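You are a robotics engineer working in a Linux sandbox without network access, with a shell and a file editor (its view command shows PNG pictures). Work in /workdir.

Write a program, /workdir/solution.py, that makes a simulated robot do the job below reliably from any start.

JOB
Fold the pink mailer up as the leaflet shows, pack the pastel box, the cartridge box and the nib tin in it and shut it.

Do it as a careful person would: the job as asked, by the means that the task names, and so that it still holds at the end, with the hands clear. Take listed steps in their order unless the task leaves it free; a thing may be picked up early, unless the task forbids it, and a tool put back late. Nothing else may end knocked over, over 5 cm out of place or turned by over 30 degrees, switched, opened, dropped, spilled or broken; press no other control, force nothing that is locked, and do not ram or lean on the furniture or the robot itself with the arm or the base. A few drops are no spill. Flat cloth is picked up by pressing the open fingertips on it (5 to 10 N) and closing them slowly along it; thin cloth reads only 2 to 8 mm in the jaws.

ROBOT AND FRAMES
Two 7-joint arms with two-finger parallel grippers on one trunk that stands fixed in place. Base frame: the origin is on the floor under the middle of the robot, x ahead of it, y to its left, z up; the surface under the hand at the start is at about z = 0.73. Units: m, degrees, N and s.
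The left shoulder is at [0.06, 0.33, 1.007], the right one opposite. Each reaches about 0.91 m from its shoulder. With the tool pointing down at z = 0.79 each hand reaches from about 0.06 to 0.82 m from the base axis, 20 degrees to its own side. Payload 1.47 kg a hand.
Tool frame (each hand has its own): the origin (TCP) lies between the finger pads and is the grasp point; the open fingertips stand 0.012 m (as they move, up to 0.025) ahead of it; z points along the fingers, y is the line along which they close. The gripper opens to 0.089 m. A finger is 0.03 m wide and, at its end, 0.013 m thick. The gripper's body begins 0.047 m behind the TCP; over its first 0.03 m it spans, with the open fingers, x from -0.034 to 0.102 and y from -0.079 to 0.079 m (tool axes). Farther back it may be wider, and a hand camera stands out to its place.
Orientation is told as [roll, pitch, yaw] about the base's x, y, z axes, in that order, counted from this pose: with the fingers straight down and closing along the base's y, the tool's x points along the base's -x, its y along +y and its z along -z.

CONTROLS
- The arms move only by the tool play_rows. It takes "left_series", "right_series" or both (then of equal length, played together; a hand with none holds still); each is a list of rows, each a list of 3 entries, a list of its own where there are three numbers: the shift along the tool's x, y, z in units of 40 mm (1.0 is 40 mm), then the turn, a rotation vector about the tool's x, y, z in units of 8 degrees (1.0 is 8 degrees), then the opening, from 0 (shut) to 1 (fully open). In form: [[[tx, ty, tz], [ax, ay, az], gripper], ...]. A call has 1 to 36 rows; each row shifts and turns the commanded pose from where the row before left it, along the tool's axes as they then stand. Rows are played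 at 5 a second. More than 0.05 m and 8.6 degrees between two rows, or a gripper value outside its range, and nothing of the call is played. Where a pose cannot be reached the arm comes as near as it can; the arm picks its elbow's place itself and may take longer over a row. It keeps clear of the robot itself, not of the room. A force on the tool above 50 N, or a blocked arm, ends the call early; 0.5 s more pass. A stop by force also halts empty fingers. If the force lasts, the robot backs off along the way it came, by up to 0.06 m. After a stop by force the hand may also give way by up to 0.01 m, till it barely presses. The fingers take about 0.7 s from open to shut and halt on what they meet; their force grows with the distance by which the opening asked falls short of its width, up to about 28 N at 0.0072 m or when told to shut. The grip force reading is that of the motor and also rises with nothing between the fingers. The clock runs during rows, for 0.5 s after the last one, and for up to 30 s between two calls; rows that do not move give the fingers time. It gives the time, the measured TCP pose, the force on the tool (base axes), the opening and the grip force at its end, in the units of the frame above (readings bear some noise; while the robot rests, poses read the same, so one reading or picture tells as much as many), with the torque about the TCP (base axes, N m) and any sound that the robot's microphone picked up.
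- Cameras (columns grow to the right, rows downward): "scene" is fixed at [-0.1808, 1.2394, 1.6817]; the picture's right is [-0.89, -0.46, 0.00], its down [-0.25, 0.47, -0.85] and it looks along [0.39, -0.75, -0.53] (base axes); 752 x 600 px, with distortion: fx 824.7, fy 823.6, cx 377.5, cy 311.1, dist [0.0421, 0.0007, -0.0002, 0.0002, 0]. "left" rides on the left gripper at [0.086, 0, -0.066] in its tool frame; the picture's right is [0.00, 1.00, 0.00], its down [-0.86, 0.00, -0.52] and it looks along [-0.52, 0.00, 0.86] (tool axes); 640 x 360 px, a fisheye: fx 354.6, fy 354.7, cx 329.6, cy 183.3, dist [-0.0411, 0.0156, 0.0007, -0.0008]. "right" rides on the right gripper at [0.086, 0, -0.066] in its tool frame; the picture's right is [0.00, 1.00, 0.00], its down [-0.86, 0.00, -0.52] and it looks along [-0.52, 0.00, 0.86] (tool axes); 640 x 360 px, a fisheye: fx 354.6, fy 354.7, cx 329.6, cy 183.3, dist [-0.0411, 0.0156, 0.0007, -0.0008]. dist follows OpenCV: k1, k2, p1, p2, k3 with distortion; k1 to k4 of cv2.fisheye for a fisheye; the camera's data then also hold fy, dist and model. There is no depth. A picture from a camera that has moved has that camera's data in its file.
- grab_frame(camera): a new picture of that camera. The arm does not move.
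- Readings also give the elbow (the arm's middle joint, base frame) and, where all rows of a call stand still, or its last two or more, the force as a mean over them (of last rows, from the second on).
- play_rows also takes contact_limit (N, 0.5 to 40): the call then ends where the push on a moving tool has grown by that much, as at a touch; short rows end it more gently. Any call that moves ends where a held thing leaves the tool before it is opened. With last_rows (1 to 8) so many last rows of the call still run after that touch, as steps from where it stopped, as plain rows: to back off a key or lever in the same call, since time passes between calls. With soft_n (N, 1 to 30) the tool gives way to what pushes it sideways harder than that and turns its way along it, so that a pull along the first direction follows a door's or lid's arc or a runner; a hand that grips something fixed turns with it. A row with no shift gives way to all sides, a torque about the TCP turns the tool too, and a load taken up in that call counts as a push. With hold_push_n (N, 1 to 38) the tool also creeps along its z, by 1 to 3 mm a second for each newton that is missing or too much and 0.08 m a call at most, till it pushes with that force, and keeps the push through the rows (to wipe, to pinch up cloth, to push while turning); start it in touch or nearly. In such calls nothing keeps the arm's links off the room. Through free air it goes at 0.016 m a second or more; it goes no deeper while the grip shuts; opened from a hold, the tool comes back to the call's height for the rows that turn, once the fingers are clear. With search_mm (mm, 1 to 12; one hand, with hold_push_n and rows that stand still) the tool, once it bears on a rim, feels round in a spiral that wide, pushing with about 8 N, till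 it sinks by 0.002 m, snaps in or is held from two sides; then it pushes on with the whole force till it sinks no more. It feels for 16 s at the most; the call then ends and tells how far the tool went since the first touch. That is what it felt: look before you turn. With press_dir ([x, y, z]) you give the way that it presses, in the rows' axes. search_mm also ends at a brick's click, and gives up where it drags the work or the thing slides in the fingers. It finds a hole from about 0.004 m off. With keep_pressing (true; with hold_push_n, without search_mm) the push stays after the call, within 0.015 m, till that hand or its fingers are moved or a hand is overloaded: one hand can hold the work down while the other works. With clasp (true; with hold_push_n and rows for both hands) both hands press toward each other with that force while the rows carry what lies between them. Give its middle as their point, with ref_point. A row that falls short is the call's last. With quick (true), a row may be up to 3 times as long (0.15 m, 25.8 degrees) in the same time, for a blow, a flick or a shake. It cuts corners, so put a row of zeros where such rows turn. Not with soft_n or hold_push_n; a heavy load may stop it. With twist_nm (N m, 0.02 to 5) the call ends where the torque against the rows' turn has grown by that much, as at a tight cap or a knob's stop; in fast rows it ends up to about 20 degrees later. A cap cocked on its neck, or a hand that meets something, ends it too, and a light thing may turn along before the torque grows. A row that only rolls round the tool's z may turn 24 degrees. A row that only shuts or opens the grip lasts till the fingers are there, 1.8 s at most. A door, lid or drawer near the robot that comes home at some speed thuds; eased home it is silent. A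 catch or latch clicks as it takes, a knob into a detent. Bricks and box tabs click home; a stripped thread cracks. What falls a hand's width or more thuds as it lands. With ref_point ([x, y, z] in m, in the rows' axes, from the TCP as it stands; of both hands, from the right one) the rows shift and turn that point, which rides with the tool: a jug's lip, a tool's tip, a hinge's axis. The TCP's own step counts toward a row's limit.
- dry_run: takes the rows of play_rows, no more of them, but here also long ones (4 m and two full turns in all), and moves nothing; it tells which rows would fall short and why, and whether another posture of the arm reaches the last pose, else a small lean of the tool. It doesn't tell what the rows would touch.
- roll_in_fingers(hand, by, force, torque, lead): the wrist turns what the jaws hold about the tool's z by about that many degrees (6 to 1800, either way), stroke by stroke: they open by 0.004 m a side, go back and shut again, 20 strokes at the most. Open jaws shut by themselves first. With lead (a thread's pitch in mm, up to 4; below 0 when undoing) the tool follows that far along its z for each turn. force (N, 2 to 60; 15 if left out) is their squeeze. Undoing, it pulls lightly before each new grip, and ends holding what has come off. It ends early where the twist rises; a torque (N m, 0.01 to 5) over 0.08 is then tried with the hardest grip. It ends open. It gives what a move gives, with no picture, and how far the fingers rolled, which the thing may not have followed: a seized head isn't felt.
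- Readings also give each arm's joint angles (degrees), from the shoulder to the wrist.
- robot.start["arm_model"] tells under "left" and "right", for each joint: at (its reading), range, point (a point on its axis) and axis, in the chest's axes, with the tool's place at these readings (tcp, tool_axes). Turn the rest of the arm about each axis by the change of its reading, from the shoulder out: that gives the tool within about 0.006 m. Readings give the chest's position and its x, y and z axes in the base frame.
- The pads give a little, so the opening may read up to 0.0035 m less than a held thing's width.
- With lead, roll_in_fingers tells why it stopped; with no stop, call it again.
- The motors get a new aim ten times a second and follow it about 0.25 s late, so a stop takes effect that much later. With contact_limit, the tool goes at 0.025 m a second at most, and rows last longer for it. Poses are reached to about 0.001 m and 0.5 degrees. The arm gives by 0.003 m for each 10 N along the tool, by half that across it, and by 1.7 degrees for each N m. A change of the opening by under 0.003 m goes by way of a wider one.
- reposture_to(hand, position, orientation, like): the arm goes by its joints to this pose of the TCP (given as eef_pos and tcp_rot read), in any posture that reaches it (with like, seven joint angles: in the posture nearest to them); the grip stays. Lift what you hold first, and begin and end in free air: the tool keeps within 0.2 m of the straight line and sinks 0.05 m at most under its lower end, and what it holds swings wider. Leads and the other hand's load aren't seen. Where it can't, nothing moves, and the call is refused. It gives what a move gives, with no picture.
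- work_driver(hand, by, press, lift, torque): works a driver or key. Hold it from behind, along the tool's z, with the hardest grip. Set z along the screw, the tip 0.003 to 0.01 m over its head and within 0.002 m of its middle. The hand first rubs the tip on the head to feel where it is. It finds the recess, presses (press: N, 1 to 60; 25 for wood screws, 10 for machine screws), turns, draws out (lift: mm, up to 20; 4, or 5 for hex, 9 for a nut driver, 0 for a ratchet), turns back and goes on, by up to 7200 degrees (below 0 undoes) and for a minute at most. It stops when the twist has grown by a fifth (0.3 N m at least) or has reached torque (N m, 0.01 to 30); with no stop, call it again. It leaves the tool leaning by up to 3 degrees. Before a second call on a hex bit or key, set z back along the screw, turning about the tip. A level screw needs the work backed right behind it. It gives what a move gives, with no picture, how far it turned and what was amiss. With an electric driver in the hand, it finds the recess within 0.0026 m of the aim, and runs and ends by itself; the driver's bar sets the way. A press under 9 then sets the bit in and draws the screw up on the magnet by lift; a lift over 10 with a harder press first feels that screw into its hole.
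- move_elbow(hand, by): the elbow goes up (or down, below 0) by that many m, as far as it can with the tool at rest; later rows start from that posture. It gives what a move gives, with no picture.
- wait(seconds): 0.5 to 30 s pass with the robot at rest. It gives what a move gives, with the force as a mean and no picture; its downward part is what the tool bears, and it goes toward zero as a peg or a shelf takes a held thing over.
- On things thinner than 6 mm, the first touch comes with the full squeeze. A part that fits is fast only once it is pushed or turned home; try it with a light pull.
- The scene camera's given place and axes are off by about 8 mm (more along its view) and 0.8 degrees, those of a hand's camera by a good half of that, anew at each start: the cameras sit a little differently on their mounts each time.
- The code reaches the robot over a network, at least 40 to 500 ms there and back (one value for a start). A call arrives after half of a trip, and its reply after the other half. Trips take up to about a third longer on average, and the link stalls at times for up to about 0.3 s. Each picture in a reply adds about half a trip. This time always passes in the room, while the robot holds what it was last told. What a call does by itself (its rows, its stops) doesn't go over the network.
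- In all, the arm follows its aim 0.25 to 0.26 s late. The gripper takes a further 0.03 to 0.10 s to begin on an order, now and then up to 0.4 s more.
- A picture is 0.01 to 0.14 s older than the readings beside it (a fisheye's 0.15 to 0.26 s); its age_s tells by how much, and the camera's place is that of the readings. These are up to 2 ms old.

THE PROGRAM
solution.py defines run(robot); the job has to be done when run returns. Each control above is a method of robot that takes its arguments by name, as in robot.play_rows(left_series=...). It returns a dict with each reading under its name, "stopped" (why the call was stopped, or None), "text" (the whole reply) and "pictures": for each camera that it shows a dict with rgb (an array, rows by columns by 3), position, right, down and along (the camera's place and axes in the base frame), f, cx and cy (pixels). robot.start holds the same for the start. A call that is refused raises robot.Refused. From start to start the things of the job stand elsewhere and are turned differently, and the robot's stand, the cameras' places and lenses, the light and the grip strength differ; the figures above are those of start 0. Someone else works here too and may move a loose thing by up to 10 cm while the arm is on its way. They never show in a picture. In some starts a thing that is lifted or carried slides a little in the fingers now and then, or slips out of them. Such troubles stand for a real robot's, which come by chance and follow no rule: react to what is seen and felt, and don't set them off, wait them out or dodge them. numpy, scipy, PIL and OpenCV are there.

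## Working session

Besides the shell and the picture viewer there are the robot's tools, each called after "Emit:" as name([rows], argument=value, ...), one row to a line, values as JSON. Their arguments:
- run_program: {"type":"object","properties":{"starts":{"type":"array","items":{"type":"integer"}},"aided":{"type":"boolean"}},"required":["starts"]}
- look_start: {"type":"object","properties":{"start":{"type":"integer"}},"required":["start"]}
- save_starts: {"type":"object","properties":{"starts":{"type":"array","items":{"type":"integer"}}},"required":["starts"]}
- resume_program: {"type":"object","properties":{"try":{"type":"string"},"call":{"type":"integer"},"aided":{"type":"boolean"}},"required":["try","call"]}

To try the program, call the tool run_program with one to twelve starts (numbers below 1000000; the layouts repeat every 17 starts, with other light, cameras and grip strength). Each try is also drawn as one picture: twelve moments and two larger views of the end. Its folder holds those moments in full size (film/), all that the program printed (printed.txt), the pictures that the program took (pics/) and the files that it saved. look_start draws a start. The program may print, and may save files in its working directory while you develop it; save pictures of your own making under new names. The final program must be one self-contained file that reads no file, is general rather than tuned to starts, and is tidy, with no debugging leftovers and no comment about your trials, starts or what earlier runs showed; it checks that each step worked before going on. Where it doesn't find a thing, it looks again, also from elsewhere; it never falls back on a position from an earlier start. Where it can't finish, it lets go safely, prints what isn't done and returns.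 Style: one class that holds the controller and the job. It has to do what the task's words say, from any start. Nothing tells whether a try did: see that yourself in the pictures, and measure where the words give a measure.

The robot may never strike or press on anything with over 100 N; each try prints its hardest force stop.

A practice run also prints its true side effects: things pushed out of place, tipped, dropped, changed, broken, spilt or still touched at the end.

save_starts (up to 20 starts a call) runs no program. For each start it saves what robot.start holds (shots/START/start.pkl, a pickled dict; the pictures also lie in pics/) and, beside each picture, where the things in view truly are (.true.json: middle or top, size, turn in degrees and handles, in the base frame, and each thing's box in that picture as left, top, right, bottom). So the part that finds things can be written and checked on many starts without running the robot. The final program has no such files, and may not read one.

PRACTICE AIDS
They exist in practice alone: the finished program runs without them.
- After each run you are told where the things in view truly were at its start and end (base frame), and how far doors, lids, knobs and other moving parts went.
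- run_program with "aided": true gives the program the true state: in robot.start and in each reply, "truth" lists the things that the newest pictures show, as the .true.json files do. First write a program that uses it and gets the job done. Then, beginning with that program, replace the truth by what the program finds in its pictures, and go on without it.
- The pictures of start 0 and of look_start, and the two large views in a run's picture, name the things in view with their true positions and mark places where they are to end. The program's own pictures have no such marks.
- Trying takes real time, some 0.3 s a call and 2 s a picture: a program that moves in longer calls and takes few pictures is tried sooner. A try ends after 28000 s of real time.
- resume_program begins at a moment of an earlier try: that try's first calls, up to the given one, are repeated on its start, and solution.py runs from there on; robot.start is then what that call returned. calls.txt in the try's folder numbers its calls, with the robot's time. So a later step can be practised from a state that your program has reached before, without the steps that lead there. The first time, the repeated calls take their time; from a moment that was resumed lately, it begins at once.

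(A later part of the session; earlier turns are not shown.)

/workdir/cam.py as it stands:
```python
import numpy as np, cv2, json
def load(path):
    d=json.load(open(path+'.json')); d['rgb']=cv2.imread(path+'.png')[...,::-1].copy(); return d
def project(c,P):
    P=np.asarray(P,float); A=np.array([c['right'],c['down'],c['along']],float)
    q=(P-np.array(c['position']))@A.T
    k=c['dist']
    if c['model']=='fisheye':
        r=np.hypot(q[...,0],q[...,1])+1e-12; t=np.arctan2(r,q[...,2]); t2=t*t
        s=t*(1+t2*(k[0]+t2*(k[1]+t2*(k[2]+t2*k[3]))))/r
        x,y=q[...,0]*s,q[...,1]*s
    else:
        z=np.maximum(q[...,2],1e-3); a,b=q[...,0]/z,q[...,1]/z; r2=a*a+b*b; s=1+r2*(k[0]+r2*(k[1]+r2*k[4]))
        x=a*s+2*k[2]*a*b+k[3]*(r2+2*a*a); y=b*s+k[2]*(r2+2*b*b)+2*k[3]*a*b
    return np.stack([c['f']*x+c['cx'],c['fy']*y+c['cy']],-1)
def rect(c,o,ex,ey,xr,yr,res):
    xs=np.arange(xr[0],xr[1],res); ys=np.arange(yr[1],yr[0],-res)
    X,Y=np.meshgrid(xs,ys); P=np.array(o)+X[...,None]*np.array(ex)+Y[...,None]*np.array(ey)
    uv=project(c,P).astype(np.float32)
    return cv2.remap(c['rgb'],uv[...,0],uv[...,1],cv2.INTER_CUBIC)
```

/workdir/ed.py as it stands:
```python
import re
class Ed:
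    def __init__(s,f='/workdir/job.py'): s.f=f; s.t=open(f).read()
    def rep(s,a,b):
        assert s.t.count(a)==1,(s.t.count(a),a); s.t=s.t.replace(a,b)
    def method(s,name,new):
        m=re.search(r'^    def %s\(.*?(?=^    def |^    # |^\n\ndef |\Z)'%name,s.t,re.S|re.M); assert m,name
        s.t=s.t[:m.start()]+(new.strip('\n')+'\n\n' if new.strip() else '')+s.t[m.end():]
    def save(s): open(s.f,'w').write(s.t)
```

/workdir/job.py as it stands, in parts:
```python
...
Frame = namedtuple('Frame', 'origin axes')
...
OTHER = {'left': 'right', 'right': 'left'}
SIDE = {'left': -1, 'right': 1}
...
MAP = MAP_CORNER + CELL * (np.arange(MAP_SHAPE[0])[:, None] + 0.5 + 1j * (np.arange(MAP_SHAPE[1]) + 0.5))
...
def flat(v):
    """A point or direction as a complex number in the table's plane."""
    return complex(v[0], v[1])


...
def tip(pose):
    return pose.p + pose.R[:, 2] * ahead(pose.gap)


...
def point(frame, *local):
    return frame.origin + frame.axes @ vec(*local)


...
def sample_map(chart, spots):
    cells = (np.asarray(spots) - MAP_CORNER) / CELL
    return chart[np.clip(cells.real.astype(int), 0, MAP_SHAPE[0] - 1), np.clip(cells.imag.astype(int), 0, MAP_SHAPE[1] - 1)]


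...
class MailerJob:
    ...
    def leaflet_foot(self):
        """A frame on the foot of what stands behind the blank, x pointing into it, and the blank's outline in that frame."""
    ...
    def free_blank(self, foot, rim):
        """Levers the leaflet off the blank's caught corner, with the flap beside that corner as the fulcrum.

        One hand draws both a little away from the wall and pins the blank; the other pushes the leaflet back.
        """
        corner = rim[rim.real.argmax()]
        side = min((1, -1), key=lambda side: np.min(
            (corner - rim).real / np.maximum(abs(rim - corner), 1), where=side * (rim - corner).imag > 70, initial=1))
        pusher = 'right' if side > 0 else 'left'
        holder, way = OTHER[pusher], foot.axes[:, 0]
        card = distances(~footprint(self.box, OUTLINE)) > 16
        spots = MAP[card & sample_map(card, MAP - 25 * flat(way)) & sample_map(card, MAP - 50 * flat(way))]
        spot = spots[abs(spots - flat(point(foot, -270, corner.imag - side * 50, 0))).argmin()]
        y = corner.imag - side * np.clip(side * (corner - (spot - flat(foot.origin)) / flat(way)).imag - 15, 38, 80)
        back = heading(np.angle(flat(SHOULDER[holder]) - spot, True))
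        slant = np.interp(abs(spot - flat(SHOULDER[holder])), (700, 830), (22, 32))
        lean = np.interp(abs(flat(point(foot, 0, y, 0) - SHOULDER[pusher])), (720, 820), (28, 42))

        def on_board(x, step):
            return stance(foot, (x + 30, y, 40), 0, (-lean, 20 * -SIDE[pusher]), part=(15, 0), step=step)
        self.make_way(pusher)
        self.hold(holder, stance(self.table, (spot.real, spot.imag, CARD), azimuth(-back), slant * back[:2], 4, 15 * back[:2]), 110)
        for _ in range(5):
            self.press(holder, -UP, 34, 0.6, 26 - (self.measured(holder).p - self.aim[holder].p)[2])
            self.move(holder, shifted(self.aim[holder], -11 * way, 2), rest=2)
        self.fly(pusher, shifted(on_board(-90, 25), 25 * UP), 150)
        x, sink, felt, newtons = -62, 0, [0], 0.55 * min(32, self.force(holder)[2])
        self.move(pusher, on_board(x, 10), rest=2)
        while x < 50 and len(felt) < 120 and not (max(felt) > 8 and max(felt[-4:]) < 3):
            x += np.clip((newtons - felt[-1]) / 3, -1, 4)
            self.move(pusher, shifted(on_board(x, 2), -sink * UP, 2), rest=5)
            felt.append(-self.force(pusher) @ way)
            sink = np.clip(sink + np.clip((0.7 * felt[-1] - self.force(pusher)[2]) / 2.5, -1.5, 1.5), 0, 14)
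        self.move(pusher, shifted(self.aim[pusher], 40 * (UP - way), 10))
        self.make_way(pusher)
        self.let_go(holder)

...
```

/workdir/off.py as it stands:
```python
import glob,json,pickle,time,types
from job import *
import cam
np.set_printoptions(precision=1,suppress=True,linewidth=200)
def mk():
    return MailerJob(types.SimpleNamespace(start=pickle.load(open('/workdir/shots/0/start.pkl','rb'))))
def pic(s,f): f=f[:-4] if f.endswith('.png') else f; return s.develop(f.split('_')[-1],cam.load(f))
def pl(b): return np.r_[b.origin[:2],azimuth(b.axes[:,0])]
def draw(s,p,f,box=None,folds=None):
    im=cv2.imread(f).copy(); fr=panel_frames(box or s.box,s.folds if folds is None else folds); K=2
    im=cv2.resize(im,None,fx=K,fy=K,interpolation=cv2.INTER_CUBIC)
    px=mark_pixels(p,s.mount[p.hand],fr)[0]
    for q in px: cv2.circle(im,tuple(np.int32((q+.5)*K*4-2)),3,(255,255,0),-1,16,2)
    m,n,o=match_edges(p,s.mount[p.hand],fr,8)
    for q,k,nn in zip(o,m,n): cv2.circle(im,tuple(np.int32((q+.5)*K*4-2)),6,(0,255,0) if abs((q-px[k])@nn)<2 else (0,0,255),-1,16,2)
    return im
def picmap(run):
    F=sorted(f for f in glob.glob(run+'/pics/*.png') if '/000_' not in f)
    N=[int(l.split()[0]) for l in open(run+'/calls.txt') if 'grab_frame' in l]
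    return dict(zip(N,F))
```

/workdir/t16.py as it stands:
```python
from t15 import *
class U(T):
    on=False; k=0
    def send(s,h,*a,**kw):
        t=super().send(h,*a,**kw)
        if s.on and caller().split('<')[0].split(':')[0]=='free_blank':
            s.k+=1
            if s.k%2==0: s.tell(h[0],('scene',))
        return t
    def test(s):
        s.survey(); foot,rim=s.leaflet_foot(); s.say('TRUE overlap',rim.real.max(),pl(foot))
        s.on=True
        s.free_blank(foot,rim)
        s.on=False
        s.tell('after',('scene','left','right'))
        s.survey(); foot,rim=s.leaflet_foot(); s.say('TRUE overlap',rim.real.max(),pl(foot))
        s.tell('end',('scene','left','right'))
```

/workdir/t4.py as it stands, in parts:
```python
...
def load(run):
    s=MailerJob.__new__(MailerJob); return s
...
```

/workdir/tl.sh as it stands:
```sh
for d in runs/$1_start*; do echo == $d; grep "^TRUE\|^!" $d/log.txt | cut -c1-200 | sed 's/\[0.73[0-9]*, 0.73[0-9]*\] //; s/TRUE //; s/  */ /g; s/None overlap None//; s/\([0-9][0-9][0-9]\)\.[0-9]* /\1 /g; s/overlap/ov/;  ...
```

Emit:
run_program(starts=[16,3,5], aided=true)

```text
start 16: the program ran to its end; ended at 232 s after 109 calls; force stops 2, the hardest at 50 N; side effects: none; picture: runs/153_start16/film.png
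truly, at the start (base frame, m): pink mailer middle [0.555, -0.184, 0.733], turned 45.0 degrees; pastel box middle [0.329, 0.118, 0.739], turned 135.0 degrees; pink mailer inside top [0.552, -0.181, 0.734], turned 45.0 degrees; cartridge box middle [0.324, -0.17, 0.738], turned 38.0 degrees; nib tin middle [0.509, 0.168, 0.738], turned 154.0 degrees; pink mailer left wall top middle [0.452, -0.288, 0.733], turned to -0.1 degrees (shut 90.0, open 0.0); pink mailer left inner wall middle [0.43, -0.31, 0.733], turned to 0.2 degrees (shut 90.0, open 0.0); pink mailer left outer wall middle [0.473, -0.266, 0.733], turned to -0.1 degrees (shut 90.0, open 0.0); pink mailer left front ear middle [0.534, -0.312, 0.735], turned to -0.1 degrees (shut 90.0, open 0.0); teal art marker cap middle [0.42, 0.239, 0.74], turned 82.0 degrees; pink mailer left back ear middle [0.427, -0.207, 0.732], turned to 0.4 degrees (shut 90.0, open 0.0); yellow art marker cap middle [0.328, 0.236, 0.74], turned 102.0 degrees; orange art marker cap middle [0.436, 0.291, 0.74], turned 89.0 degrees; pink mailer front wall middle [0.609, -0.237, 0.735], turned to -0.1 degrees (shut 90.0, open 0.0); pink mailer left lid wing middle [0.379, -0.146, 0.732], turned to 0.6 degrees (shut 90.0, open 0.0); album spacer middle [0.414, -0.495, 0.747], turned -90.0 degrees
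truly, at the end (base frame, m): pink mailer middle [0.601, -0.291, 0.732], turned 49.0 degrees; pastel box middle [0.329, 0.118, 0.739], turned 135.0 degrees; pink mailer inside top [0.598, -0.288, 0.734], turned 49.0 degrees; cartridge box middle [0.301, -0.174, 0.738], turned 45.0 degrees; nib tin middle [0.509, 0.168, 0.738], turned 154.0 degrees; pink mailer back wall middle [0.543, -0.241, 0.732], turned to 1.0 degrees (shut 90.0, open 0.0); pink mailer right back ear middle [0.614, -0.162, 0.732], turned to 0.7 degrees (shut 90.0, open 0.0); pink mailer lid middle [0.487, -0.192, 0.731], turned to 0.1 degrees (shut 90.0, open 0.0); pink mailer right outer wall middle [0.677, -0.204, 0.732], turned to -0.0 degrees (shut 90.0, open 0.0); pink mailer right lid wing middle [0.55, -0.118, 0.732], turned to 0.7 degrees (shut 90.0, open 0.0); pink mailer left back ear middle [0.475, -0.322, 0.732], turned to 0.4 degrees (shut 90.0, open 0.0); pink mailer front wall middle [0.659, -0.341, 0.734], turned to -0.3 degrees (shut 90.0, open 0.0); pink mailer right wall top middle [0.698, -0.18, 0.732], turned to 0.4 degrees (shut 90.0, open 0.0); pink mailer left outer wall middle [0.525, -0.378, 0.732], turned to -0.1 degrees (shut 90.0, open 0.0); pink mailer left lid wing middle [0.423, -0.264, 0.732], turned to 0.5 degrees (shut 90.0, open 0.0); pink mailer right front ear middle [0.727, -0.26, 0.733], turned to -1.8 degrees (shut 90.0, open 0.0)
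truly, parts that move: pink mailer left wall top turns from 90 (shut) to 0 (open) degrees: -0.1 at the start, -0.1 to -0 on the way, 0 at the end; pink mailer left inner wall turns from 90 (shut) to 0 (open) degrees: 0.2 at the start, 0.1 to 0.2 on the way, 0.1 at the end; pink mailer left outer wall turns from 90 (shut) to 0 (open) degrees: -0.1 at the start, -0.4 to 0.1 on the way, -0.1 at the end; pink mailer left front ear turns from 90 (shut) to 0 (open) degrees: -0.1 at the start, -0.1 to -0.1 on the way, -0.1 at the end; pink mailer left back ear turns from 90 (shut) to 0 (open) degrees: 0.4 at the start, 0.4 to 0.6 on the way, 0.4 at the end; pink mailer front wall turns from 90 (shut) to 0 (open) degrees: -0.1 at the start, -0.5 to -0.1 on the way, -0.3 at the end; pink mailer left lid wing turns from 90 (shut) to 0 (open) degrees: 0.6 at the start, 0.4 to 0.7 on the way, 0.5 at the end; pink mailer back wall turns from 90 (shut) to 0 (open) degrees: 1.1 at the start, 0.5 to 1.3 on the way, 1 at the end

start 3: the program ran to its end; ended at 199 s after 120 calls; force stops 0; side effects: none; picture: runs/153_start3/film.png
truly, at the start (base frame, m): pink mailer middle [0.592, -0.103, 0.732], turned 139.0 degrees; pastel box middle [0.47, 0.104, 0.739], turned -73.0 degrees; pink mailer inside top [0.59, -0.106, 0.734], turned 139.0 degrees; cartridge box middle [0.673, -0.003, 0.738], turned 89.0 degrees; nib tin middle [0.614, 0.153, 0.738], turned 45.0 degrees; pink mailer lid middle [0.493, -0.218, 0.732], turned to 0.0 degrees (shut 90.0, open 0.0); pink mailer right lid wing middle [0.42, -0.154, 0.732], turned to 0.2 degrees (shut 90.0, open 0.0); pink mailer tuck flap middle [0.446, -0.272, 0.732], turned to 0.1 degrees (shut 90.0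, open 0.0); pink mailer back wall middle [0.542, -0.161, 0.732], turned to 0.8 degrees (shut 90.0, open 0.0); pink mailer right back ear middle [0.463, -0.091, 0.732], turned to 0.1 degrees (shut 90.0, open 0.0); pink mailer left lid wing middle [0.566, -0.281, 0.732], turned to 0.3 degrees (shut 90.0, open 0.0); pink mailer left back ear middle [0.623, -0.23, 0.732], turned to 0.2 degrees (shut 90.0, open 0.0); yellow art marker cap middle [0.428, 0.186, 0.74], turned 102.0 degrees; blue art marker cap middle [0.407, 0.236, 0.74], turned 102.0 degrees; pink mailer right outer wall middle [0.505, -0.027, 0.733], turned to -0.1 degrees (shut 90.0, open 0.0); teal art marker cap middle [0.52, 0.189, 0.74], turned 82.0 degrees
truly, at the end (base frame, m): pink mailer middle [0.663, -0.014, 0.733], turned 128.0 degrees; pastel box middle [0.446, 0.143, 0.739], turned -60.0 degrees; pink mailer inside top [0.66, -0.017, 0.734], turned 128.0 degrees; cartridge box middle [0.758, 0.066, 0.738], turned 128.0 degrees; nib tin middle [0.622, 0.161, 0.738], turned 41.0 degrees; pink mailer right wall top middle [0.573, 0.101, 0.732], turned to -0.0 degrees (shut 90.0, open 0.0); pink mailer right inner wall middle [0.554, 0.125, 0.732], turned to 0.1 degrees (shut 90.0, open 0.0); pink mailer right outer wall middle [0.592, 0.077, 0.733], turned to -0.1 degrees (shut 90.0, open 0.0); teal art marker cap middle [0.52, 0.189, 0.74], turned 82.0 degrees; pink mailer left lid wing middle [0.604, -0.184, 0.732], turned to 0.7 degrees (shut 90.0, open 0.0); pink mailer right front ear middle [0.657, 0.116, 0.734], turned to -0.0 degrees (shut 90.0, open 0.0); pink mailer right back ear middle [0.539, 0.023, 0.732], turned to 0.4 degrees (shut 90.0, open 0.0); orange art marker cap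 middle [0.536, 0.241, 0.74], turned 89.0 degrees; pink mailer tuck flap middle [0.488, -0.151, 0.731], turned to 0.3 degrees (shut 90.0, open 0.0); pink mailer lid middle [0.544, -0.108, 0.731], turned to 0.1 degrees (shut 90.0, open 0.0); pink mailer left back ear middle [0.67, -0.144, 0.732], turned to 0.7 degrees (shut 90.0, open 0.0)
truly, parts that move: pink mailer lid turns from 90 (shut) to 0 (open) degrees: 0 at the start, -0.1 to 0.5 on the way, 0.1 at the end; pink mailer right lid wing turns from 90 (shut) to 0 (open) degrees: 0.2 at the start, 0.2 to 0.6 on the way, 0.5 at the end; pink mailer tuck flap turns from 90 (shut) to 0 (open) degrees: 0.1 at the start, -0.5 to 0.3 on the way, 0.3 at the end; pink mailer back wall turns from 90 (shut) to 0 (open) degrees: 0.8 at the start, 0.5 to 1.4 on the way, 1.1 at the end; pink mailer right back ear turns from 90 (shut) to 0 (open) degrees: 0.1 at the start, 0.1 to 0.4 on the way, 0.4 at the end; pink mailer left lid wing turns from 90 (shut) to 0 (open) degrees: 0.3 at the start, 0.3 to 0.8 on the way, 0.7 at the end; pink mailer left back ear turns from 90 (shut) to 0 (open) degrees: 0.2 at the start, 0.2 to 0.8 on the way, 0.7 at the end; pink mailer right outer wall turns from 90 (shut) to 0 (open) degrees: -0.1 at the start, -0.2 to -0 on the way, -0.1 at the end

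start 5: the program ran to its end; ended at 303 s after 188 calls; force stops 0; side effects: none; picture: runs/153_start5/film.png
truly, at the start (base frame, m): pink mailer middle [0.637, -0.206, 0.733], turned -112.0 degrees; pastel box middle [0.519, 0.044, 0.739], turned 146.0 degrees; pink mailer inside top [0.641, -0.208, 0.734], turned -112.0 degrees; cartridge box middle [0.692, 0.157, 0.738], turned 72.0 degrees; nib tin middle [0.61, 0.038, 0.738], turned 89.0 degrees; yellow art marker cap middle [0.528, 0.236, 0.74], turned 102.0 degrees; blue art marker cap middle [0.507, 0.286, 0.74], turned 102.0 degrees; pink mailer right front ear middle [0.527, -0.276, 0.732], turned to 1.0 degrees (shut 90.0, open 0.0); red art marker cap middle [0.517, 0.347, 0.74], turned 87.0 degrees; teal art marker cap middle [0.62, 0.239, 0.74], turned 82.0 degrees; pink mailer front wall middle [0.566, -0.178, 0.733], turned to 0.1 degrees (shut 90.0, open 0.0); pink art marker cap middle [0.506, 0.392, 0.74], turned 103.0 degrees; orange art marker cap middle [0.636, 0.291, 0.74], turned 89.0 degrees; pink mailer right outer wall middle [0.593, -0.314, 0.732], turned to 0.9 degrees (shut 90.0, open 0.0); pink mailer right wall top middle [0.581, -0.342, 0.732], turned to 0.1 degrees (shut 90.0, open 0.0); pink mailer right inner wall middle [0.57, -0.37, 0.732], turned to 0.1 degrees (shut 90.0, open 0.0)
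truly, at the end (base frame, m): pink mailer middle [0.643, -0.16, 0.732], turned -123.0 degrees; pastel box middle [0.519, 0.044, 0.739], turned 146.0 degrees; pink mailer inside top [0.646, -0.162, 0.733], turned -123.0 degrees; cartridge box middle [0.692, 0.157, 0.738], turned 72.0 degrees; nib tin middle [0.61, 0.038, 0.738], turned 89.0 degrees; pink mailer right outer wall middle [0.58, -0.258, 0.732], turned to -0.0 degrees (shut 90.0, open 0.0); pink mailer right wall top middle [0.563, -0.284, 0.732], turned to -0.1 degrees (shut 90.0, open 0.0); pink mailer right front ear middle [0.522, -0.209, 0.732], turned to 1.0 degrees (shut 90.0, open 0.0); pink mailer right inner wall middle [0.547, -0.309, 0.732], turned to 0.1 degrees (shut 90.0, open 0.0); pink mailer right back ear middle [0.649, -0.29, 0.732], turned to 1.0 degrees (shut 90.0, open 0.0); yellow art marker cap middle [0.528, 0.236, 0.74], turned 102.0 degrees; teal art marker cap middle [0.62, 0.239, 0.74], turned 82.0 degrees; pink mailer front wall middle [0.578, -0.119, 0.732], turned to -0.0 degrees (shut 90.0, open 0.0); pink mailer left front ear middle [0.636, -0.03, 0.732], turned to -0.0 degrees (shut 90.0, open 0.0); pink mailer back wall middle [0.707, -0.202, 0.732], turned to -0.0 degrees (shut 90.0, open 0.0); blue art marker cap middle [0.507, 0.286, 0.74], turned 102.0 degrees
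truly, parts that move: pink mailer right front ear turns from 90 (shut) to 0 (open) degrees: 1 at the start, 0.9 to 1.1 on the way, 1 at the end; pink mailer front wall turns from 90 (shut) to 0 (open) degrees: 0.1 at the start, -0 to 0.1 on the way, -0 at the end; pink mailer right outer wall turns from 90 (shut) to 0 (open) degrees: 0.9 at the start, -0.1 to 1.1 on the way, -0 at the end; pink mailer right wall top turns from 90 (shut) to 0 (open) degrees: 0.1 at the start, -0.8 to 2.6 on the way, -0.1 at the end; pink mailer right inner wall turns from 90 (shut) to 0 (open) degrees: 0.1 at the start, 0.1 to 0.9 on the way, 0.1 at the end; pink mailer left front ear turns from 90 (shut) to 0 (open) degrees: -0.1 at the start, -0.1 to -0 on the way, -0 at the end; pink mailer left inner wall turns from 90 (shut) to 0 (open) degrees: -0.2 at the start, -0.2 to -0.2 on the way, -0.2 at the end; pink mailer right back ear turns from 90 (shut) to 0 (open) degrees: 1.1 at the start, 0.8 to 1.3 on the way, 1 at the end
```

```bash
cd /workdir; bash tl.sh 153 | cut -c1-170 | sed 's/\[ /[/g'
```

```text
== runs/153_start16
ov 22.0 [713 -97.1 0. ]
r t=66 [564 -231 49. ]   L [399 430 1011.2] [-0.1 -0.1 -0.2] R [456 -44. 738.3] [11.7 -3.7 30.7]
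r t=74 [546 -229 49.3]   L [399 430 1011.1] [0.1 0.1 -0.1] R [435 -41.6 738.5] [14. -1.4 34.1]
l t=84 [534 -229 49.2]  ([0.78, -0.176], -88.0) ov 20.5 L [669 -59.5 762.2] [0.1 0.1 -0.2] R [422 -40.4 738.4] [10.9 -0.8 33.7]
l t=89 [533 -230 49. ]  ([0.78, -0.175], -88.0) ov 20.6 L [678 -60.9 761.7] [-0.1 -0.1 -0.1] R [421 -40.4 738.4] [9.8 -1.2 34.1]
l t=94 [533 -230 49. ]  ([0.779, -0.174], -89.0) ov 20.3 L [685 -60.2 762.4] [-1.4 0.1 1. ] R [420 -40.2 738.3] [9.2 -0.8 34.4]
l t=100 [534 -230 49.3]  ([0.778, -0.175], -90.0) ov 20.6 L [690 -60.7 763.1] [-9.2 2.6 4.5] R [420 -40.2 738.3] [9.1 -1. 34.3]
l t=105 [534 -231 49. ]  ([0.779, -0.177], -92.0) ov 17.7 L [693 -61.3 763.1] [-12.6 4. 6.3] R [420 -40.2 738.3] [9.1 -0.9 34.2]
l t=110 [535 -232 49. ]  ([0.78, -0.178], -93.0) ov 15.9 L [697 -61. 763.2] [-12.6 3.6 6.8] R [420 -40.2 738.3] [9.3 -0.8 34. ]
l t=115 [536 -232 49.2]  ([0.781, -0.18], -94.0) ov 14.5 L [700 -61.2 762.8] [-12.6 3.3 8.9] R [420 -40.2 738.3] [9.7 -1.1 33.8]
l t=120 [538 -232 49.2]  ([0.783, -0.181], -94.0) ov 14.0 L [703 -62.2 763.2] [-12.5 3.6 8.5] R [420 -40.2 738.3] [9.7 -0.7 33.9]
l t=125 [539 -233 49.5]  ([0.784, -0.183], -95.0) ov 12.7 L [706 -63.2 763.1] [-10.9 2.2 7.9] R [420 -40. 738.3] [9.3 -0.5 33.7]
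l t=130 [542 -233 49.8]  ([0.786, -0.184], -96.0) ov 11.1 L [709 -64. 763.1] [-12.6 1.2 8.2] R [420 -39.6 738.3] [9.4 -0.3 33.9]
l t=135 [544 -234 50.1]  ([0.789, -0.185], -96.0) ov 9.9 L [713 -64. 763 ] [-12.1 1.7 8.2] R [420 -39.5 738.2] [8.7 0. 34.1]
l t=140 [549 -236 50.4]  ([0.793, -0.186], -96.0) ov 9.8 L [717 -63.4 762.2] [-11. 1.4 6.8] R [419 -39.2 738.3] [7.2 0.3 34.2]
l t=146 [554 -239 50.5]  ([0.798, -0.187], -97.0) ov 8.2 L [721 -63.3 761 ] [-10.1 0.9 6.8] R [419 -39.1 738.3] [7.3 0.5 34.1]
l t=151 [558 -242 50.4]  ([0.803, -0.187], -97.0) ov 8.0 L [726 -63. 758.8] [-9.7 0.1 5.3] R [419 -39.2 738.2] [8.1 0.3 34.2]
l t=156 [562 -246 50.2]  ([0.808, -0.187], -98.0) ov 7.2 L [731 -62.7 756.7] [-9.9 0.7 5.3] R [419 -39.3 738.2] [7.8 0.8 33.9]
! 75 left free_blank:875 stopped in row 6 (right hand): the held thing left the tool; the commanded pose is now the measured one
! 76 right free_blank:875 stopped in row 13 (right hand): the force on the tool passed its limit at 50 N (the readings are from after the stop); the commanded pose is now
r t=164 [567 -249 50. ]  ([0.814, -0.187], -97.0) ov 8.7 L [734 -61.5 756.3] [-4. 0. 3.4] R [421 -41.2 739.1] [-1.3 -1.8 8.7]
! 79 left free_blank:875 stopped in row 4 (right hand): the force on the tool passed its limit at 50 N (the readings are from after the stop); the commanded pose is now t
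l t=168 [577 -250 49.8]  ([0.823, -0.185], -96.0) ov 10.7 L [738 -61.1 754.5] [-0.4 -0.1 0.9] R [421 -40.8 738.4] [0.5 0.6 0.7]
l t=172 [581 -257 50. ]  ([0.827, -0.19], -94.0) ov 12.6 L [740 -61. 754.1] [0.1 0.2 0. ] R [421 -40.7 739.6] [-0. -0.1 -0.1]
l t=178 [588 -260 49.1]  ([0.834, -0.193], -94.0) ov 14.2 L [748 -61.4 754.7] [-0.1 0.3 0.1] R [421 -40.7 739.6] [0.1 -0.1 0. ]
after t=188 [592 -270 49.1]   L [399 429 1009.4] [0.5 -0.2 0.4] R [386 -64.3 830.7] [-0.3 0.3 -0.1]
ov 25.000000000000025 [740 -164 -2. ]
end t=222 [601 -290 49. ]   L [570 110 1029.9] [0.1 0.1 -0.2] R [569 -239 1029.4] [0.3 0.1 0.1]
== runs/153_start3
ov 26.99999999999997 [750 -196 -3. ]
l t=65 [606 -67.9 129.9]   L [477 -245 738.6] [10.1 -0.9 24.5] R [399 -429 1009.9] [-0.1 0.1 -0.1]
l t=69 [588 -67.9 129.4]   L [456 -244 738.3] [10.9 -1.1 26.4] R [399 -429 1009.9] [-0.2 -0.1 0. ]
r t=78 [577 -67. 129.4]  ([0.816, -0.216], -93.0) ov 21.5 L [445 -243 738.4] [9.8 0.5 27.3] R [703 -231 762.6] [0.4 -0.1 -0. ]
r t=82 [576 -66.4 129.7]  ([0.816, -0.216], -92.0) ov 21.7 L [445 -243 738.4] [9.1 0.6 27.2] R [710 -231 763.7] [0.1 -0. 0.1]
r t=86 [577 -66.1 129.6]  ([0.816, -0.216], -92.0) ov 21.6 L [444 -243 738.3] [8.8 1.1 27.6] R [719 -232 763.9] [0.2 -0.1 -0.2]
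r t=90 [577 -66.1 129.6]  ([0.816, -0.216], -92.0) ov 21.6 L [444 -243 738.3] [8.8 0.6 27.5] R [725 -232 764.1] [-4.7 -0.2 1.6]
r t=95 [578 -66. 129.4]  ([0.818, -0.217], -91.0) ov 20.5 L [444 -243 738.3] [9.2 0.8 26.9] R [728 -233 763.8] [-12.7 -1.5 6.8]
r t=98 [579 -66.4 129.2]  ([0.821, -0.217], -91.0) ov 18.3 L [444 -243 738.3] [9.4 0.3 26.9] R [731 -235 763.7] [-14.5 -3. 9.2]
r t=102 [580 -66.3 128.9]  ([0.823, -0.218], -90.0) ov 17.5 L [444 -243 738.3] [9.8 0.5 26.9] R [733 -236 763.8] [-15.2 -4.2 10.2]
r t=106 [581 -65.8 129.1]  ([0.825, -0.217], -89.0) ov 16.7 L [444 -243 738.3] [9.2 0.8 27. ] R [735 -236 763.8] [-12.9 -4. 9.3]
r t=109 [582 -65.3 129 ]  ([0.827, -0.216], -89.0) ov 15.4 L [444 -243 738.3] [9.7 0.8 27.1] R [738 -236 763.8] [-13.6 -3.7 8.7]
r t=113 [583 -64.6 129.1]  ([0.829, -0.214], -88.0) ov 14.9 L [444 -243 738.3] [9.9 1. 26.8] R [740 -235 763.7] [-12.7 -2.9 8.3]
r t=116 [584 -64.3 129 ]  ([0.831, -0.213], -87.0) ov 14.1 L [444 -243 738.3] [9.6 0.6 27.1] R [743 -234 763.5] [-13.1 -2.9 9.7]
r t=120 [586 -64.1 128.7]  ([0.834, -0.212], -87.0) ov 12.2 L [444 -243 738.3] [9.6 1.2 27.1] R [745 -234 763.6] [-13.1 -1.9 8.3]
r t=124 [587 -63.3 128.5]  ([0.836, -0.211], -86.0) ov 11.6 L [444 -243 738.3] [9.6 1.1 27.1] R [748 -234 763.3] [-12.8 -1.7 8.9]
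r t=127 [589 -62.9 128.7]  ([0.839, -0.21], -86.0) ov 10.5 L [444 -243 738.3] [9.5 0.7 27.2] R [751 -233 763.4] [-11.7 -1.2 8.8]
r t=131 [591 -62.3 128.5]  ([0.842, -0.209], -85.0) ov 9.5 L [444 -243 738.4] [8.8 0.8 27.4] R [754 -233 763.5] [-12.2 -0.9 9.1]
r t=135 [594 -60.7 128.4]  ([0.845, -0.208], -85.0) ov 9.5 L [443 -244 738.5] [8.6 0.3 27.2] R [757 -233 762.9] [-10.9 -0.5 8.2]
r t=138 [597 -59.2 128.3]  ([0.849, -0.207], -85.0) ov 8.7 L [443 -244 738.3] [8.6 -0.4 26.9] R [762 -233 763.4] [-10.9 -0.4 7.6]
r t=142 [601 -57.8 128 ]  ([0.853, -0.208], -85.0) ov 8.2 L [443 -244 738.5] [8.2 -0.4 27.1] R [766 -234 763.9] [-9.8 0. 7.5]
r t=146 [605 -56.2 128 ]  ([0.858, -0.208], -84.0) ov 7.7 L [442 -245 738.3] [7.6 -0.5 27.3] R [770 -235 763.6] [-10.5 0. 8.6]
r t=150 [610 -53.8 128 ]  ([0.862, -0.208], -84.0) ov 8.6 L [439 -246 737.1] [5.7 -1.6 27.3] R [775 -235 764 ] [-7.9 -0.2 6.5]
r t=154 [625 -47.3 127.8]  ([0.875, -0.206], -86.0) ov 8.9 L [438 -246 736.2] [4.3 -2.3 25.7] R [784 -235 761.3] [-0. 0.1 0.2]
r t=158 [635 -44.8 128 ]  ([0.883, -0.204], -87.0) ov 11.0 L [438 -246 736.2] [4.3 -2. 25.4] R [792 -236 761.3] [-0.1 -0. 0.2]
after t=167 [644 -36. 127.9]   L [414 -213 825.4] [0.7 1.1 0.2] R [401 -430 1009.5] [-0.4 -0.9 0. ]
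ov 27.000000000000014 [792 -150 -1. ]
end t=190 [663 -14.2 128 ]   L [570 109 1027.9] [-0. 0.1 0. ] R [570 -241 1029.6] [0.2 -0.1 0.1]
== runs/153_start5
ov 32.000000000000014 [866 -244 3. ]
l t=62 [644 -181 -119.1]   L [594 -318 740.7] [9.4 -0.3 20.3] R [399 -429 1010.3] [-0.1 -0.2 0.1]
l t=68 [623 -183 -119.8]   L [571 -319 740.7] [9.5 0.9 19.2] R [399 -429 1010.3] [0.3 0.1 -0.1]
! 35 right free_blank:872 the right forearm leant on something, up to 58 N hardest press of base, trunk or arm so far: 57 N stopped in row 2 (right hand): the arm was blo
r t=77 [610 -182 -120.2]  ([0.918, -0.166], -88.0) ov 31.4 L [556 -320 739.7] [-5.1 4. 3.5] R [809 -281 805.3] [-1.4 2.1 0.2]
r t=87 [610 -183 -119.9]  ([0.918, -0.167], -88.0) ov 32.2 L [559 -322 740.6] [1.9 10.9 25. ] R [836 -283 780.2] [-0.1 0. -0. ]
r t=92 [610 -183 -119.9]  ([0.918, -0.167], -88.0) ov 32.2 L [559 -322 740.5] [3.3 8.1 25.1] R [840 -281 776.1] [0.2 -0. -0.1]
r t=96 [610 -183 -119.9]  ([0.919, -0.167], -88.0) ov 31.2 L [559 -322 740.8] [0.5 8.4 25.8] R [841 -279 771.9] [-6.3 -1.7 8.3]
r t=100 [611 -184 -119.8]  ([0.92, -0.167], -88.0) ov 30.7 L [559 -323 741 ] [1.4 7.3 25.2] R [842 -279 771.4] [-9.2 -1.8 10. ]
r t=104 [611 -184 -119.8]  ([0.92, -0.167], -87.0) ov 29.9 L [560 -323 741.1] [2.4 5.8 24. ] R [844 -280 771.4] [-9.2 -3. 9.9]
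r t=108 [612 -184 -119.8]  ([0.921, -0.168], -87.0) ov 29.6 L [560 -324 741.1] [3.1 5.1 24.1] R [845 -280 770.8] [-9. -3.3 10.2]
r t=112 [613 -184 -120 ]  ([0.922, -0.168], -87.0) ov 29.1 L [560 -324 741.1] [3.8 4.1 23.7] R [846 -281 770.2] [-9.4 -3.5 10.2]
r t=116 [613 -184 -120.3]  ([0.922, -0.168], -86.0) ov 28.0 L [560 -324 741.2] [4.3 4. 23.8] R [846 -280 769.2] [-7.7 -3.5 7.7]
r t=120 [614 -184 -120.2]  ([0.922, -0.168], -86.0) ov 28.7 L [560 -324 741.2] [4.2 3.6 23.6] R [847 -281 768.7] [-7.4 -4.1 7.5]
r t=123 [615 -185 -120.6]  ([0.923, -0.168], -85.0) ov 26.5 L [559 -326 741.1] [3.8 1.9 23.4] R [849 -281 768.3] [-8.4 -4. 6.8]
r t=128 [615 -185 -120.7]  ([0.924, -0.168], -85.0) ov 26.2 L [560 -325 741 ] [3.4 2.1 23.3] R [850 -281 768.1] [-6.8 -3.8 7. ]
r t=132 [616 -184 -120.7]  ([0.924, -0.168], -84.0) ov 25.0 L [560 -325 741 ] [3.6 2. 23.1] R [852 -281 767.8] [-8.2 -4. 6.9]
r t=136 [616 -184 -120.9]  ([0.925, -0.167], -84.0) ov 24.3 L [560 -325 741 ] [4. 2.1 22.8] R [853 -281 767.6] [-7. -3.6 6.3]
r t=140 [616 -184 -120.9]  ([0.925, -0.167], -83.0) ov 23.2 L [560 -325 741 ] [4. 2.1 22.8] R [854 -280 767.3] [-8.1 -3.6 6.4]
r t=144 [617 -184 -120.9]  ([0.926, -0.166], -83.0) ov 22.4 L [560 -325 741 ] [4. 1.6 22.7] R [856 -280 767 ] [-7.9 -3.8 6. ]
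r t=147 [617 -184 -120.8]  ([0.926, -0.166], -82.0) ov 21.6 L [560 -325 741.2] [5. 1.5 22.8] R [857 -280 767 ] [-7.2 -3. 6.3]
r t=151 [618 -183 -121 ]  ([0.927, -0.165], -81.0) ov 19.3 L [560 -325 741.2] [4.8 1.6 22.7] R [859 -280 766.9] [-8.4 -3.9 5.7]
r t=155 [618 -183 -121 ]  ([0.927, -0.165], -81.0) ov 19.5 L [560 -325 741.2] [5. 1.7 22.7] R [860 -279 767 ] [-7.5 -2.6 5.4]
r t=159 [618 -183 -121.1]  ([0.927, -0.164], -80.0) ov 18.5 L [560 -325 741.2] [5.4 1.6 22.6] R [862 -280 766.6] [-8.1 -3. 5.8]
r t=163 [619 -183 -121.1]  ([0.928, -0.164], -79.0) ov 16.6 L [560 -325 741.2] [5.5 1.3 22.5] R [864 -280 766.3] [-9.6 -3.3 6.4]
r t=167 [619 -182 -121 ]  ([0.928, -0.163], -79.0) ov 16.6 L [560 -325 741.2] [5.2 1.3 22.5] R [865 -279 765.7] [-7.1 -2.4 5. ]
r t=171 [619 -182 -121.1]  ([0.929, -0.163], -78.0) ov 14.9 L [560 -325 741.2] [5.4 1. 22.5] R [867 -279 765.6] [-7.4 -2.2 4.8]
r t=175 [620 -181 -121 ]  ([0.93, -0.162], -77.0) ov 13.1 L [558 -327 741.3] [4.9 0.5 22.4] R [868 -278 765.5] [-6.1 -2.3 4. ]
r t=180 [621 -180 -121 ]  ([0.931, -0.162], -77.0) ov 13.3 L [559 -326 741.1] [5. -0.9 22. ] R [871 -278 764.9] [-8.1 -2.9 4.1]
r t=184 [622 -179 -121 ]  ([0.932, -0.162], -76.0) ov 12.4 L [559 -326 741.1] [4.3 -0.4 22.6] R [873 -278 764.2] [-6.5 -3.2 4.4]
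r t=188 [622 -178 -121.1]  ([0.933, -0.161], -75.0) ov 10.9 L [559 -326 741.1] [4.3 -0.3 22.1] R [875 -276 764.2] [-6. -1.9 4.1]
r t=191 [624 -177 -121 ]  ([0.935, -0.161], -75.0) ov 10.6 L [559 -326 741.1] [4.7 -0.6 21.8] R [878 -276 764.2] [-6.6 -1.9 4.9]
r t=195 [625 -176 -121.5]  ([0.937, -0.161], -74.0) ov 8.3 L [559 -326 741.1] [4.7 -0.7 22.1] R [880 -276 764 ] [-5.7 -1. 5.1]
r t=199 [627 -175 -121.8]  ([0.938, -0.161], -74.0) ov 8.4 L [559 -326 741.1] [4.6 -0.4 22. ] R [882 -276 763.8] [-7.2 -2.3 4.8]
r t=203 [628 -174 -121.8]  ([0.939, -0.16], -74.0) ov 8.4 L [559 -326 741.1] [4.2 0.2 21.9] R [884 -275 764.1] [-6.9 -2.1 4.6]
r t=207 [629 -172 -121.8]  ([0.941, -0.16], -74.0) ov 8.0 L [559 -325 741.1] [4. 0.2 22.3] R [885 -275 763.7] [-10.2 -2. 5.8]
r t=211 [630 -171 -121.9]  ([0.942, -0.16], -74.0) ov 8.2 L [559 -326 741.1] [3.5 0.5 22.6] R [886 -275 763.7] [-7.2 -1.4 5.1]
r t=215 [631 -170 -122.1]  ([0.944, -0.16], -74.0) ov 7.5 L [559 -326 741.1] [3.4 0.7 22.6] R [888 -275 763.7] [-8.7 -1.1 5.7]
r t=219 [632 -168 -122.1]  ([0.945, -0.16], -74.0) ov 8.1 L [558 -326 741.1] [2.9 0.9 22.8] R [889 -275 763.6] [-7.3 -1. 5.6]
r t=223 [633 -167 -122.1]  ([0.947, -0.16], -74.0) ov 7.4 L [558 -326 741.1] [3.1 1.1 22.8] R [890 -275 763.7] [-10.4 -1.5 6.5]
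r t=227 [635 -165 -122.5]  ([0.948, -0.16], -75.0) ov 8.6 L [558 -326 741.2] [2.6 1.1 23.1] R [892 -275 763.8] [-5.8 -1.4 4.7]
r t=230 [636 -164 -122.7]  ([0.95, -0.16], -75.0) ov 7.7 L [558 -326 741.2] [2.5 1.3 23.1] R [893 -275 763.9] [-8.4 -1.5 5.7]
r t=234 [638 -163 -122.8]  ([0.951, -0.16], -75.0) ov 8.3 L [558 -326 741.2] [2.6 1. 22.7] R [894 -274 763.7] [-8.5 -1.8 5.8]
r t=238 [639 -162 -122.8]  ([0.952, -0.159], -75.0) ov 8.3 L [558 -326 741.1] [2.1 1.3 22.9] R [895 -274 763.9] [-6.9 -1.8 5.6]
r t=242 [640 -160 -122.9]  ([0.954, -0.159], -75.0) ov 7.9 L [558 -326 741.1] [2.6 0.9 23.1] R [897 -274 763.7] [-9.5 -1.7 5.7]
r t=246 [642 -159 -122.8]  ([0.956, -0.16], -75.0) ov 8.0 L [558 -326 741.2] [2.5 1.3 22.9] R [898 -274 763.7] [-9.3 -0.9 6.5]
r t=250 [642 -159 -122.8]  ([0.973, -0.155], -72.0) ov -9.9 L [558 -326 741.1] [0.8 3.3 24.2] R [904 -274 760.8] [-0.1 -0.1 -0.1]
r t=254 [642 -159 -122.8]  ([0.973, -0.155], -72.0) ov -9.9 L [558 -326 741.1] [1. 3.4 24.1] R [911 -273 761.6] [0.2 0. -0. ]
! 168 left let_go:1017<free_blank:880 hardest press of base, trunk or arm so far: 57 N stopped in row 11 (left hand): the held thing left the tool; the commanded pose is 
after t=266 [642 -160 -122.6]   L [518 -278 812.3] [0.2 -0.1 -0.3] R [399 -428 1010.1] [0.4 -0.2 0.7]
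ov -7.011771692434083 [892 -230 19. ]
end t=295 [642 -160 -122.6]   L [567 109 1024.2] [0.3 0.1 -0. ] R [569 -240 1030.2] [-0. -0.1 0.2]
```

```bash
cd /workdir; PYTHONPATH=/workdir python3 - <<'E'
from ed import *
e=Ed()
e.rep("""        holder, way = OTHER[pusher], foot.axes[:, 0]
""","""        holder, y, way = OTHER[pusher], corner.imag - side * 76, foot.axes[:, 0]
""")
e.rep("""        spots = MAP[card & sample_map(card, MAP - 25 * flat(way)) & sample_map(card, MAP - 50 * flat(way))]
        spot = spots[abs(spots - flat(point(foot, -270, corner.imag - side * 50, 0))).argmin()]
        y = corner.imag - side * np.clip(side * (corner - (spot - flat(foot.origin)) / flat(way)).imag - 15, 38, 80)
""","""        spots = MAP[np.all([sample_map(card, MAP - run * flat(way)) for run in (0, 22, 44, 66)], 0)]
        spot = spots[abs(spots - flat(point(foot, -270, y + side * 10, 0))).argmin()]
""")
e.rep("(-lean, 20 * -SIDE[pusher])","(-lean, -23 * SIDE[pusher])")
e.rep("while x < 50 and","while x < 70 and")
e.rep("np.clip((newtons - felt[-1]) / 3, -1, 4)","np.clip((newtons - felt[-1]) / 2, -1, 6)")
e.save()
E
sed -i 's/if s.k%2==0/if s.k%3==0/' t16.py
cat > t24.py <<'E'
from off import *
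for st in (16,3,5):
    s=mk(); s.blocked,b,s.edge=pickle.load(open(f'v/sv_{st}_0.pkl','rb')); s.box=Frame(*b)
    foot,rim=s.leaflet_foot()
    def hold(h,p,*a): print(st,h,tip(p),pl(foot),rim[rim.real.argmax()]); raise KeyError
    s.hold=hold; s.make_way=lambda h:0
    try: s.free_blank(foot,rim)
    except KeyError: pass
E
python3 t24.py
```

```text
16 right [477.4 -42.1 738.2] [714.3 -97.8   0. ] (22+0j)
3 left [ 502.4 -245.   738.4] [ 751.6 -197.    -3. ] (26.000000000000032-6.4304687148203685e-15j)
5 left [ 610.1 -331.8  740.5] [ 866.3 -243.4    3. ] (30.99999999999996+1.507834043475121e-14j)
```

Emit:
run_program(starts=[16,20], aided=true)

```text
start 16: the program ran to its end; ended at 427 s after 213 calls; force stops 0; side effects: none; picture: runs/154_start16/film.png
truly, at the start (base frame, m): pink mailer middle [0.555, -0.184, 0.733], turned 45.0 degrees; pastel box middle [0.329, 0.118, 0.739], turned 135.0 degrees; pink mailer inside top [0.552, -0.181, 0.734], turned 45.0 degrees; cartridge box middle [0.324, -0.17, 0.738], turned 38.0 degrees; nib tin middle [0.509, 0.168, 0.738], turned 154.0 degrees; pink mailer left wall top middle [0.452, -0.288, 0.733], turned to -0.1 degrees (shut 90.0, open 0.0); pink mailer left inner wall middle [0.43, -0.31, 0.733], turned to 0.2 degrees (shut 90.0, open 0.0); pink mailer left outer wall middle [0.473, -0.266, 0.733], turned to -0.1 degrees (shut 90.0, open 0.0); pink mailer left front ear middle [0.534, -0.312, 0.735], turned to -0.1 degrees (shut 90.0, open 0.0); teal art marker cap middle [0.42, 0.239, 0.74], turned 82.0 degrees; pink mailer left back ear middle [0.427, -0.207, 0.732], turned to 0.4 degrees (shut 90.0, open 0.0); yellow art marker cap middle [0.328, 0.236, 0.74],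 turned 102.0 degrees; orange art marker cap middle [0.436, 0.291, 0.74], turned 89.0 degrees; pink mailer front wall middle [0.609, -0.237, 0.735], turned to -0.1 degrees (shut 90.0, open 0.0); pink mailer left lid wing middle [0.379, -0.146, 0.732], turned to 0.6 degrees (shut 90.0, open 0.0); album spacer middle [0.414, -0.495, 0.747], turned -90.0 degrees
truly, at the end (base frame, m): pink mailer middle [0.536, -0.246, 0.732], turned 46.0 degrees; pastel box middle [0.329, 0.118, 0.739], turned 135.0 degrees; pink mailer inside top [0.533, -0.243, 0.733], turned 46.0 degrees; cartridge box middle [0.302, -0.174, 0.738], turned 44.0 degrees; nib tin middle [0.509, 0.168, 0.738], turned 154.0 degrees; pink mailer front wall middle [0.591, -0.299, 0.732], turned to -0.8 degrees (shut 90.0, open 0.0); pink mailer right outer wall middle [0.616, -0.162, 0.732], turned to -0.2 degrees (shut 90.0, open 0.0); mailer leaflet middle [0.802, -0.208, 0.863], turned -105.0 degrees; pink mailer right front ear middle [0.664, -0.221, 0.732], turned to -0.1 degrees (shut 90.0, open 0.0); pink mailer back wall middle [0.481, -0.193, 0.732], turned to 0.2 degrees (shut 90.0, open 0.0); pink mailer right wall top middle [0.638, -0.14, 0.732], turned to 0.3 degrees (shut 90.0, open 0.0); pink mailer right back ear middle [0.555, -0.117, 0.732], turned to 0.3 degrees (shut 90.0, open 0.0); pink mailer left outer wall middle [0.456, -0.33, 0.732], turned to -0.0 degrees (shut 90.0, open 0.0); pink mailer left front ear middle [0.517, -0.374, 0.732], turned to 0.1 degrees (shut 90.0, open 0.0); pink mailer right inner wall middle [0.658, -0.118, 0.732], turned to 0.6 degrees (shut 90.0, open 0.0); pink mailer left back ear middle [0.409, -0.271, 0.732], turned to 0.2 degrees (shut 90.0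, open 0.0)
truly, parts that move: pink mailer left wall top turns from 90 (shut) to 0 (open) degrees: -0.1 at the start, -0.1 to -0 on the way, -0.1 at the end; pink mailer left inner wall turns from 90 (shut) to 0 (open) degrees: 0.2 at the start, -0.1 to 0.2 on the way, -0.1 at the end; pink mailer left outer wall turns from 90 (shut) to 0 (open) degrees: -0.1 at the start, -0.4 to -0 on the way, -0 at the end; pink mailer left front ear turns from 90 (shut) to 0 (open) degrees: -0.1 at the start, -0.1 to 0.1 on the way, 0.1 at the end; pink mailer left back ear turns from 90 (shut) to 0 (open) degrees: 0.4 at the start, 0.2 to 0.6 on the way, 0.2 at the end; pink mailer front wall turns from 90 (shut) to 0 (open) degrees: -0.1 at the start, -0.8 to -0 on the way, -0.8 at the end; pink mailer left lid wing turns from 90 (shut) to 0 (open) degrees: 0.6 at the start, 0.4 to 0.7 on the way, 0.5 at the end; pink mailer back wall turns from 90 (shut) to 0 (open) degrees: 1 at the start, 0.2 to 1.2 on the way, 0.2 at the end

start 20: the program ran to its end; ended at 218 s after 110 calls; force stops 0; side effects: none; picture: runs/154_start20/film.png
truly, at the start (base frame, m): pink mailer middle [0.592, -0.103, 0.732], turned 139.0 degrees; pastel box middle [0.47, 0.104, 0.739], turned -73.0 degrees; pink mailer inside top [0.59, -0.106, 0.734], turned 139.0 degrees; cartridge box middle [0.673, -0.003, 0.738], turned 89.0 degrees; nib tin middle [0.614, 0.153, 0.738], turned 45.0 degrees; yellow art marker cap middle [0.428, 0.186, 0.74], turned 102.0 degrees; pink mailer right lid wing middle [0.42, -0.155, 0.732], turned to 0.2 degrees (shut 90.0, open 0.0); teal art marker cap middle [0.52, 0.189, 0.74], turned 82.0 degrees; pink mailer lid middle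 [0.493, -0.218, 0.732], turned to 0.2 degrees (shut 90.0, open 0.0); pink mailer right back ear middle [0.463, -0.091, 0.732], turned to 0.1 degrees (shut 90.0, open 0.0); blue art marker cap middle [0.407, 0.236, 0.74], turned 102.0 degrees; pink mailer tuck flap middle [0.446, -0.272, 0.732], turned to 0.1 degrees (shut 90.0, open 0.0); pink mailer back wall middle [0.542, -0.161, 0.732], turned to 0.9 degrees (shut 90.0, open 0.0); orange art marker cap middle [0.536, 0.241, 0.74], turned 89.0 degrees; pink mailer right inner wall middle [0.459, 0.012, 0.733], turned to 0.2 degrees (shut 90.0, open 0.0); red art marker cap middle [0.417, 0.297, 0.74], turned 87.0 degrees
truly, at the end (base frame, m): pink mailer middle [0.659, -0.005, 0.733], turned 135.0 degrees; pastel box middle [0.444, 0.147, 0.739], turned -56.0 degrees; pink mailer inside top [0.656, -0.008, 0.734], turned 135.0 degrees; cartridge box middle [0.756, 0.073, 0.738], turned 135.0 degrees; nib tin middle [0.613, 0.157, 0.738], turned 44.0 degrees; pink mailer right wall top middle [0.556, 0.1, 0.733], turned to 0.0 degrees (shut 90.0, open 0.0); pink mailer right outer wall middle [0.578, 0.078, 0.733], turned to -0.1 degrees (shut 90.0, open 0.0); pink mailer right inner wall middle [0.535, 0.121, 0.732], turned to 0.1 degrees (shut 90.0, open 0.0); pink mailer right front ear middle [0.638, 0.123, 0.734], turned to -0.1 degrees (shut 90.0, open 0.0); teal art marker cap middle [0.52, 0.189, 0.74], turned 82.0 degrees; pink mailer left lid wing middle [0.619, -0.18, 0.732], turned to 0.6 degrees (shut 90.0, open 0.0); pink mailer right back ear middle [0.531, 0.018, 0.732], turned to 0.5 degrees (shut 90.0, open 0.0); pink mailer tuck flap middle [0.5, -0.161, 0.732], turned to 0.2 degrees (shut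 90.0, open 0.0); orange art marker cap middle [0.536, 0.241, 0.74], turned 89.0 degrees; pink mailer lid middle [0.551, -0.111, 0.732], turned to 0.1 degrees (shut 90.0, open 0.0); pink mailer front wall middle [0.713, 0.048, 0.734], turned to -0.3 degrees (shut 90.0, open 0.0)
truly, parts that move: pink mailer right lid wing turns from 90 (shut) to 0 (open) degrees: 0.2 at the start, 0.2 to 0.6 on the way, 0.6 at the end; pink mailer lid turns from 90 (shut) to 0 (open) degrees: 0.2 at the start, -0.1 to 0.5 on the way, 0.1 at the end; pink mailer right back ear turns from 90 (shut) to 0 (open) degrees: 0.1 at the start, 0.1 to 0.6 on the way, 0.5 at the end; pink mailer tuck flap turns from 90 (shut) to 0 (open) degrees: 0.1 at the start, -0.6 to 0.4 on the way, 0.2 at the end; pink mailer back wall turns from 90 (shut) to 0 (open) degrees: 0.9 at the start, 0.5 to 1.5 on the way, 1.1 at the end; pink mailer right inner wall turns from 90 (shut) to 0 (open) degrees: 0.2 at the start, 0.1 to 0.3 on the way, 0.1 at the end; pink mailer right outer wall turns from 90 (shut) to 0 (open) degrees: -0.1 at the start, -0.2 to -0 on the way, -0.1 at the end; pink mailer right wall top turns from 90 (shut) to 0 (open) degrees: 0.3 at the start, -0 to 0.5 on the way, 0 at the end
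```

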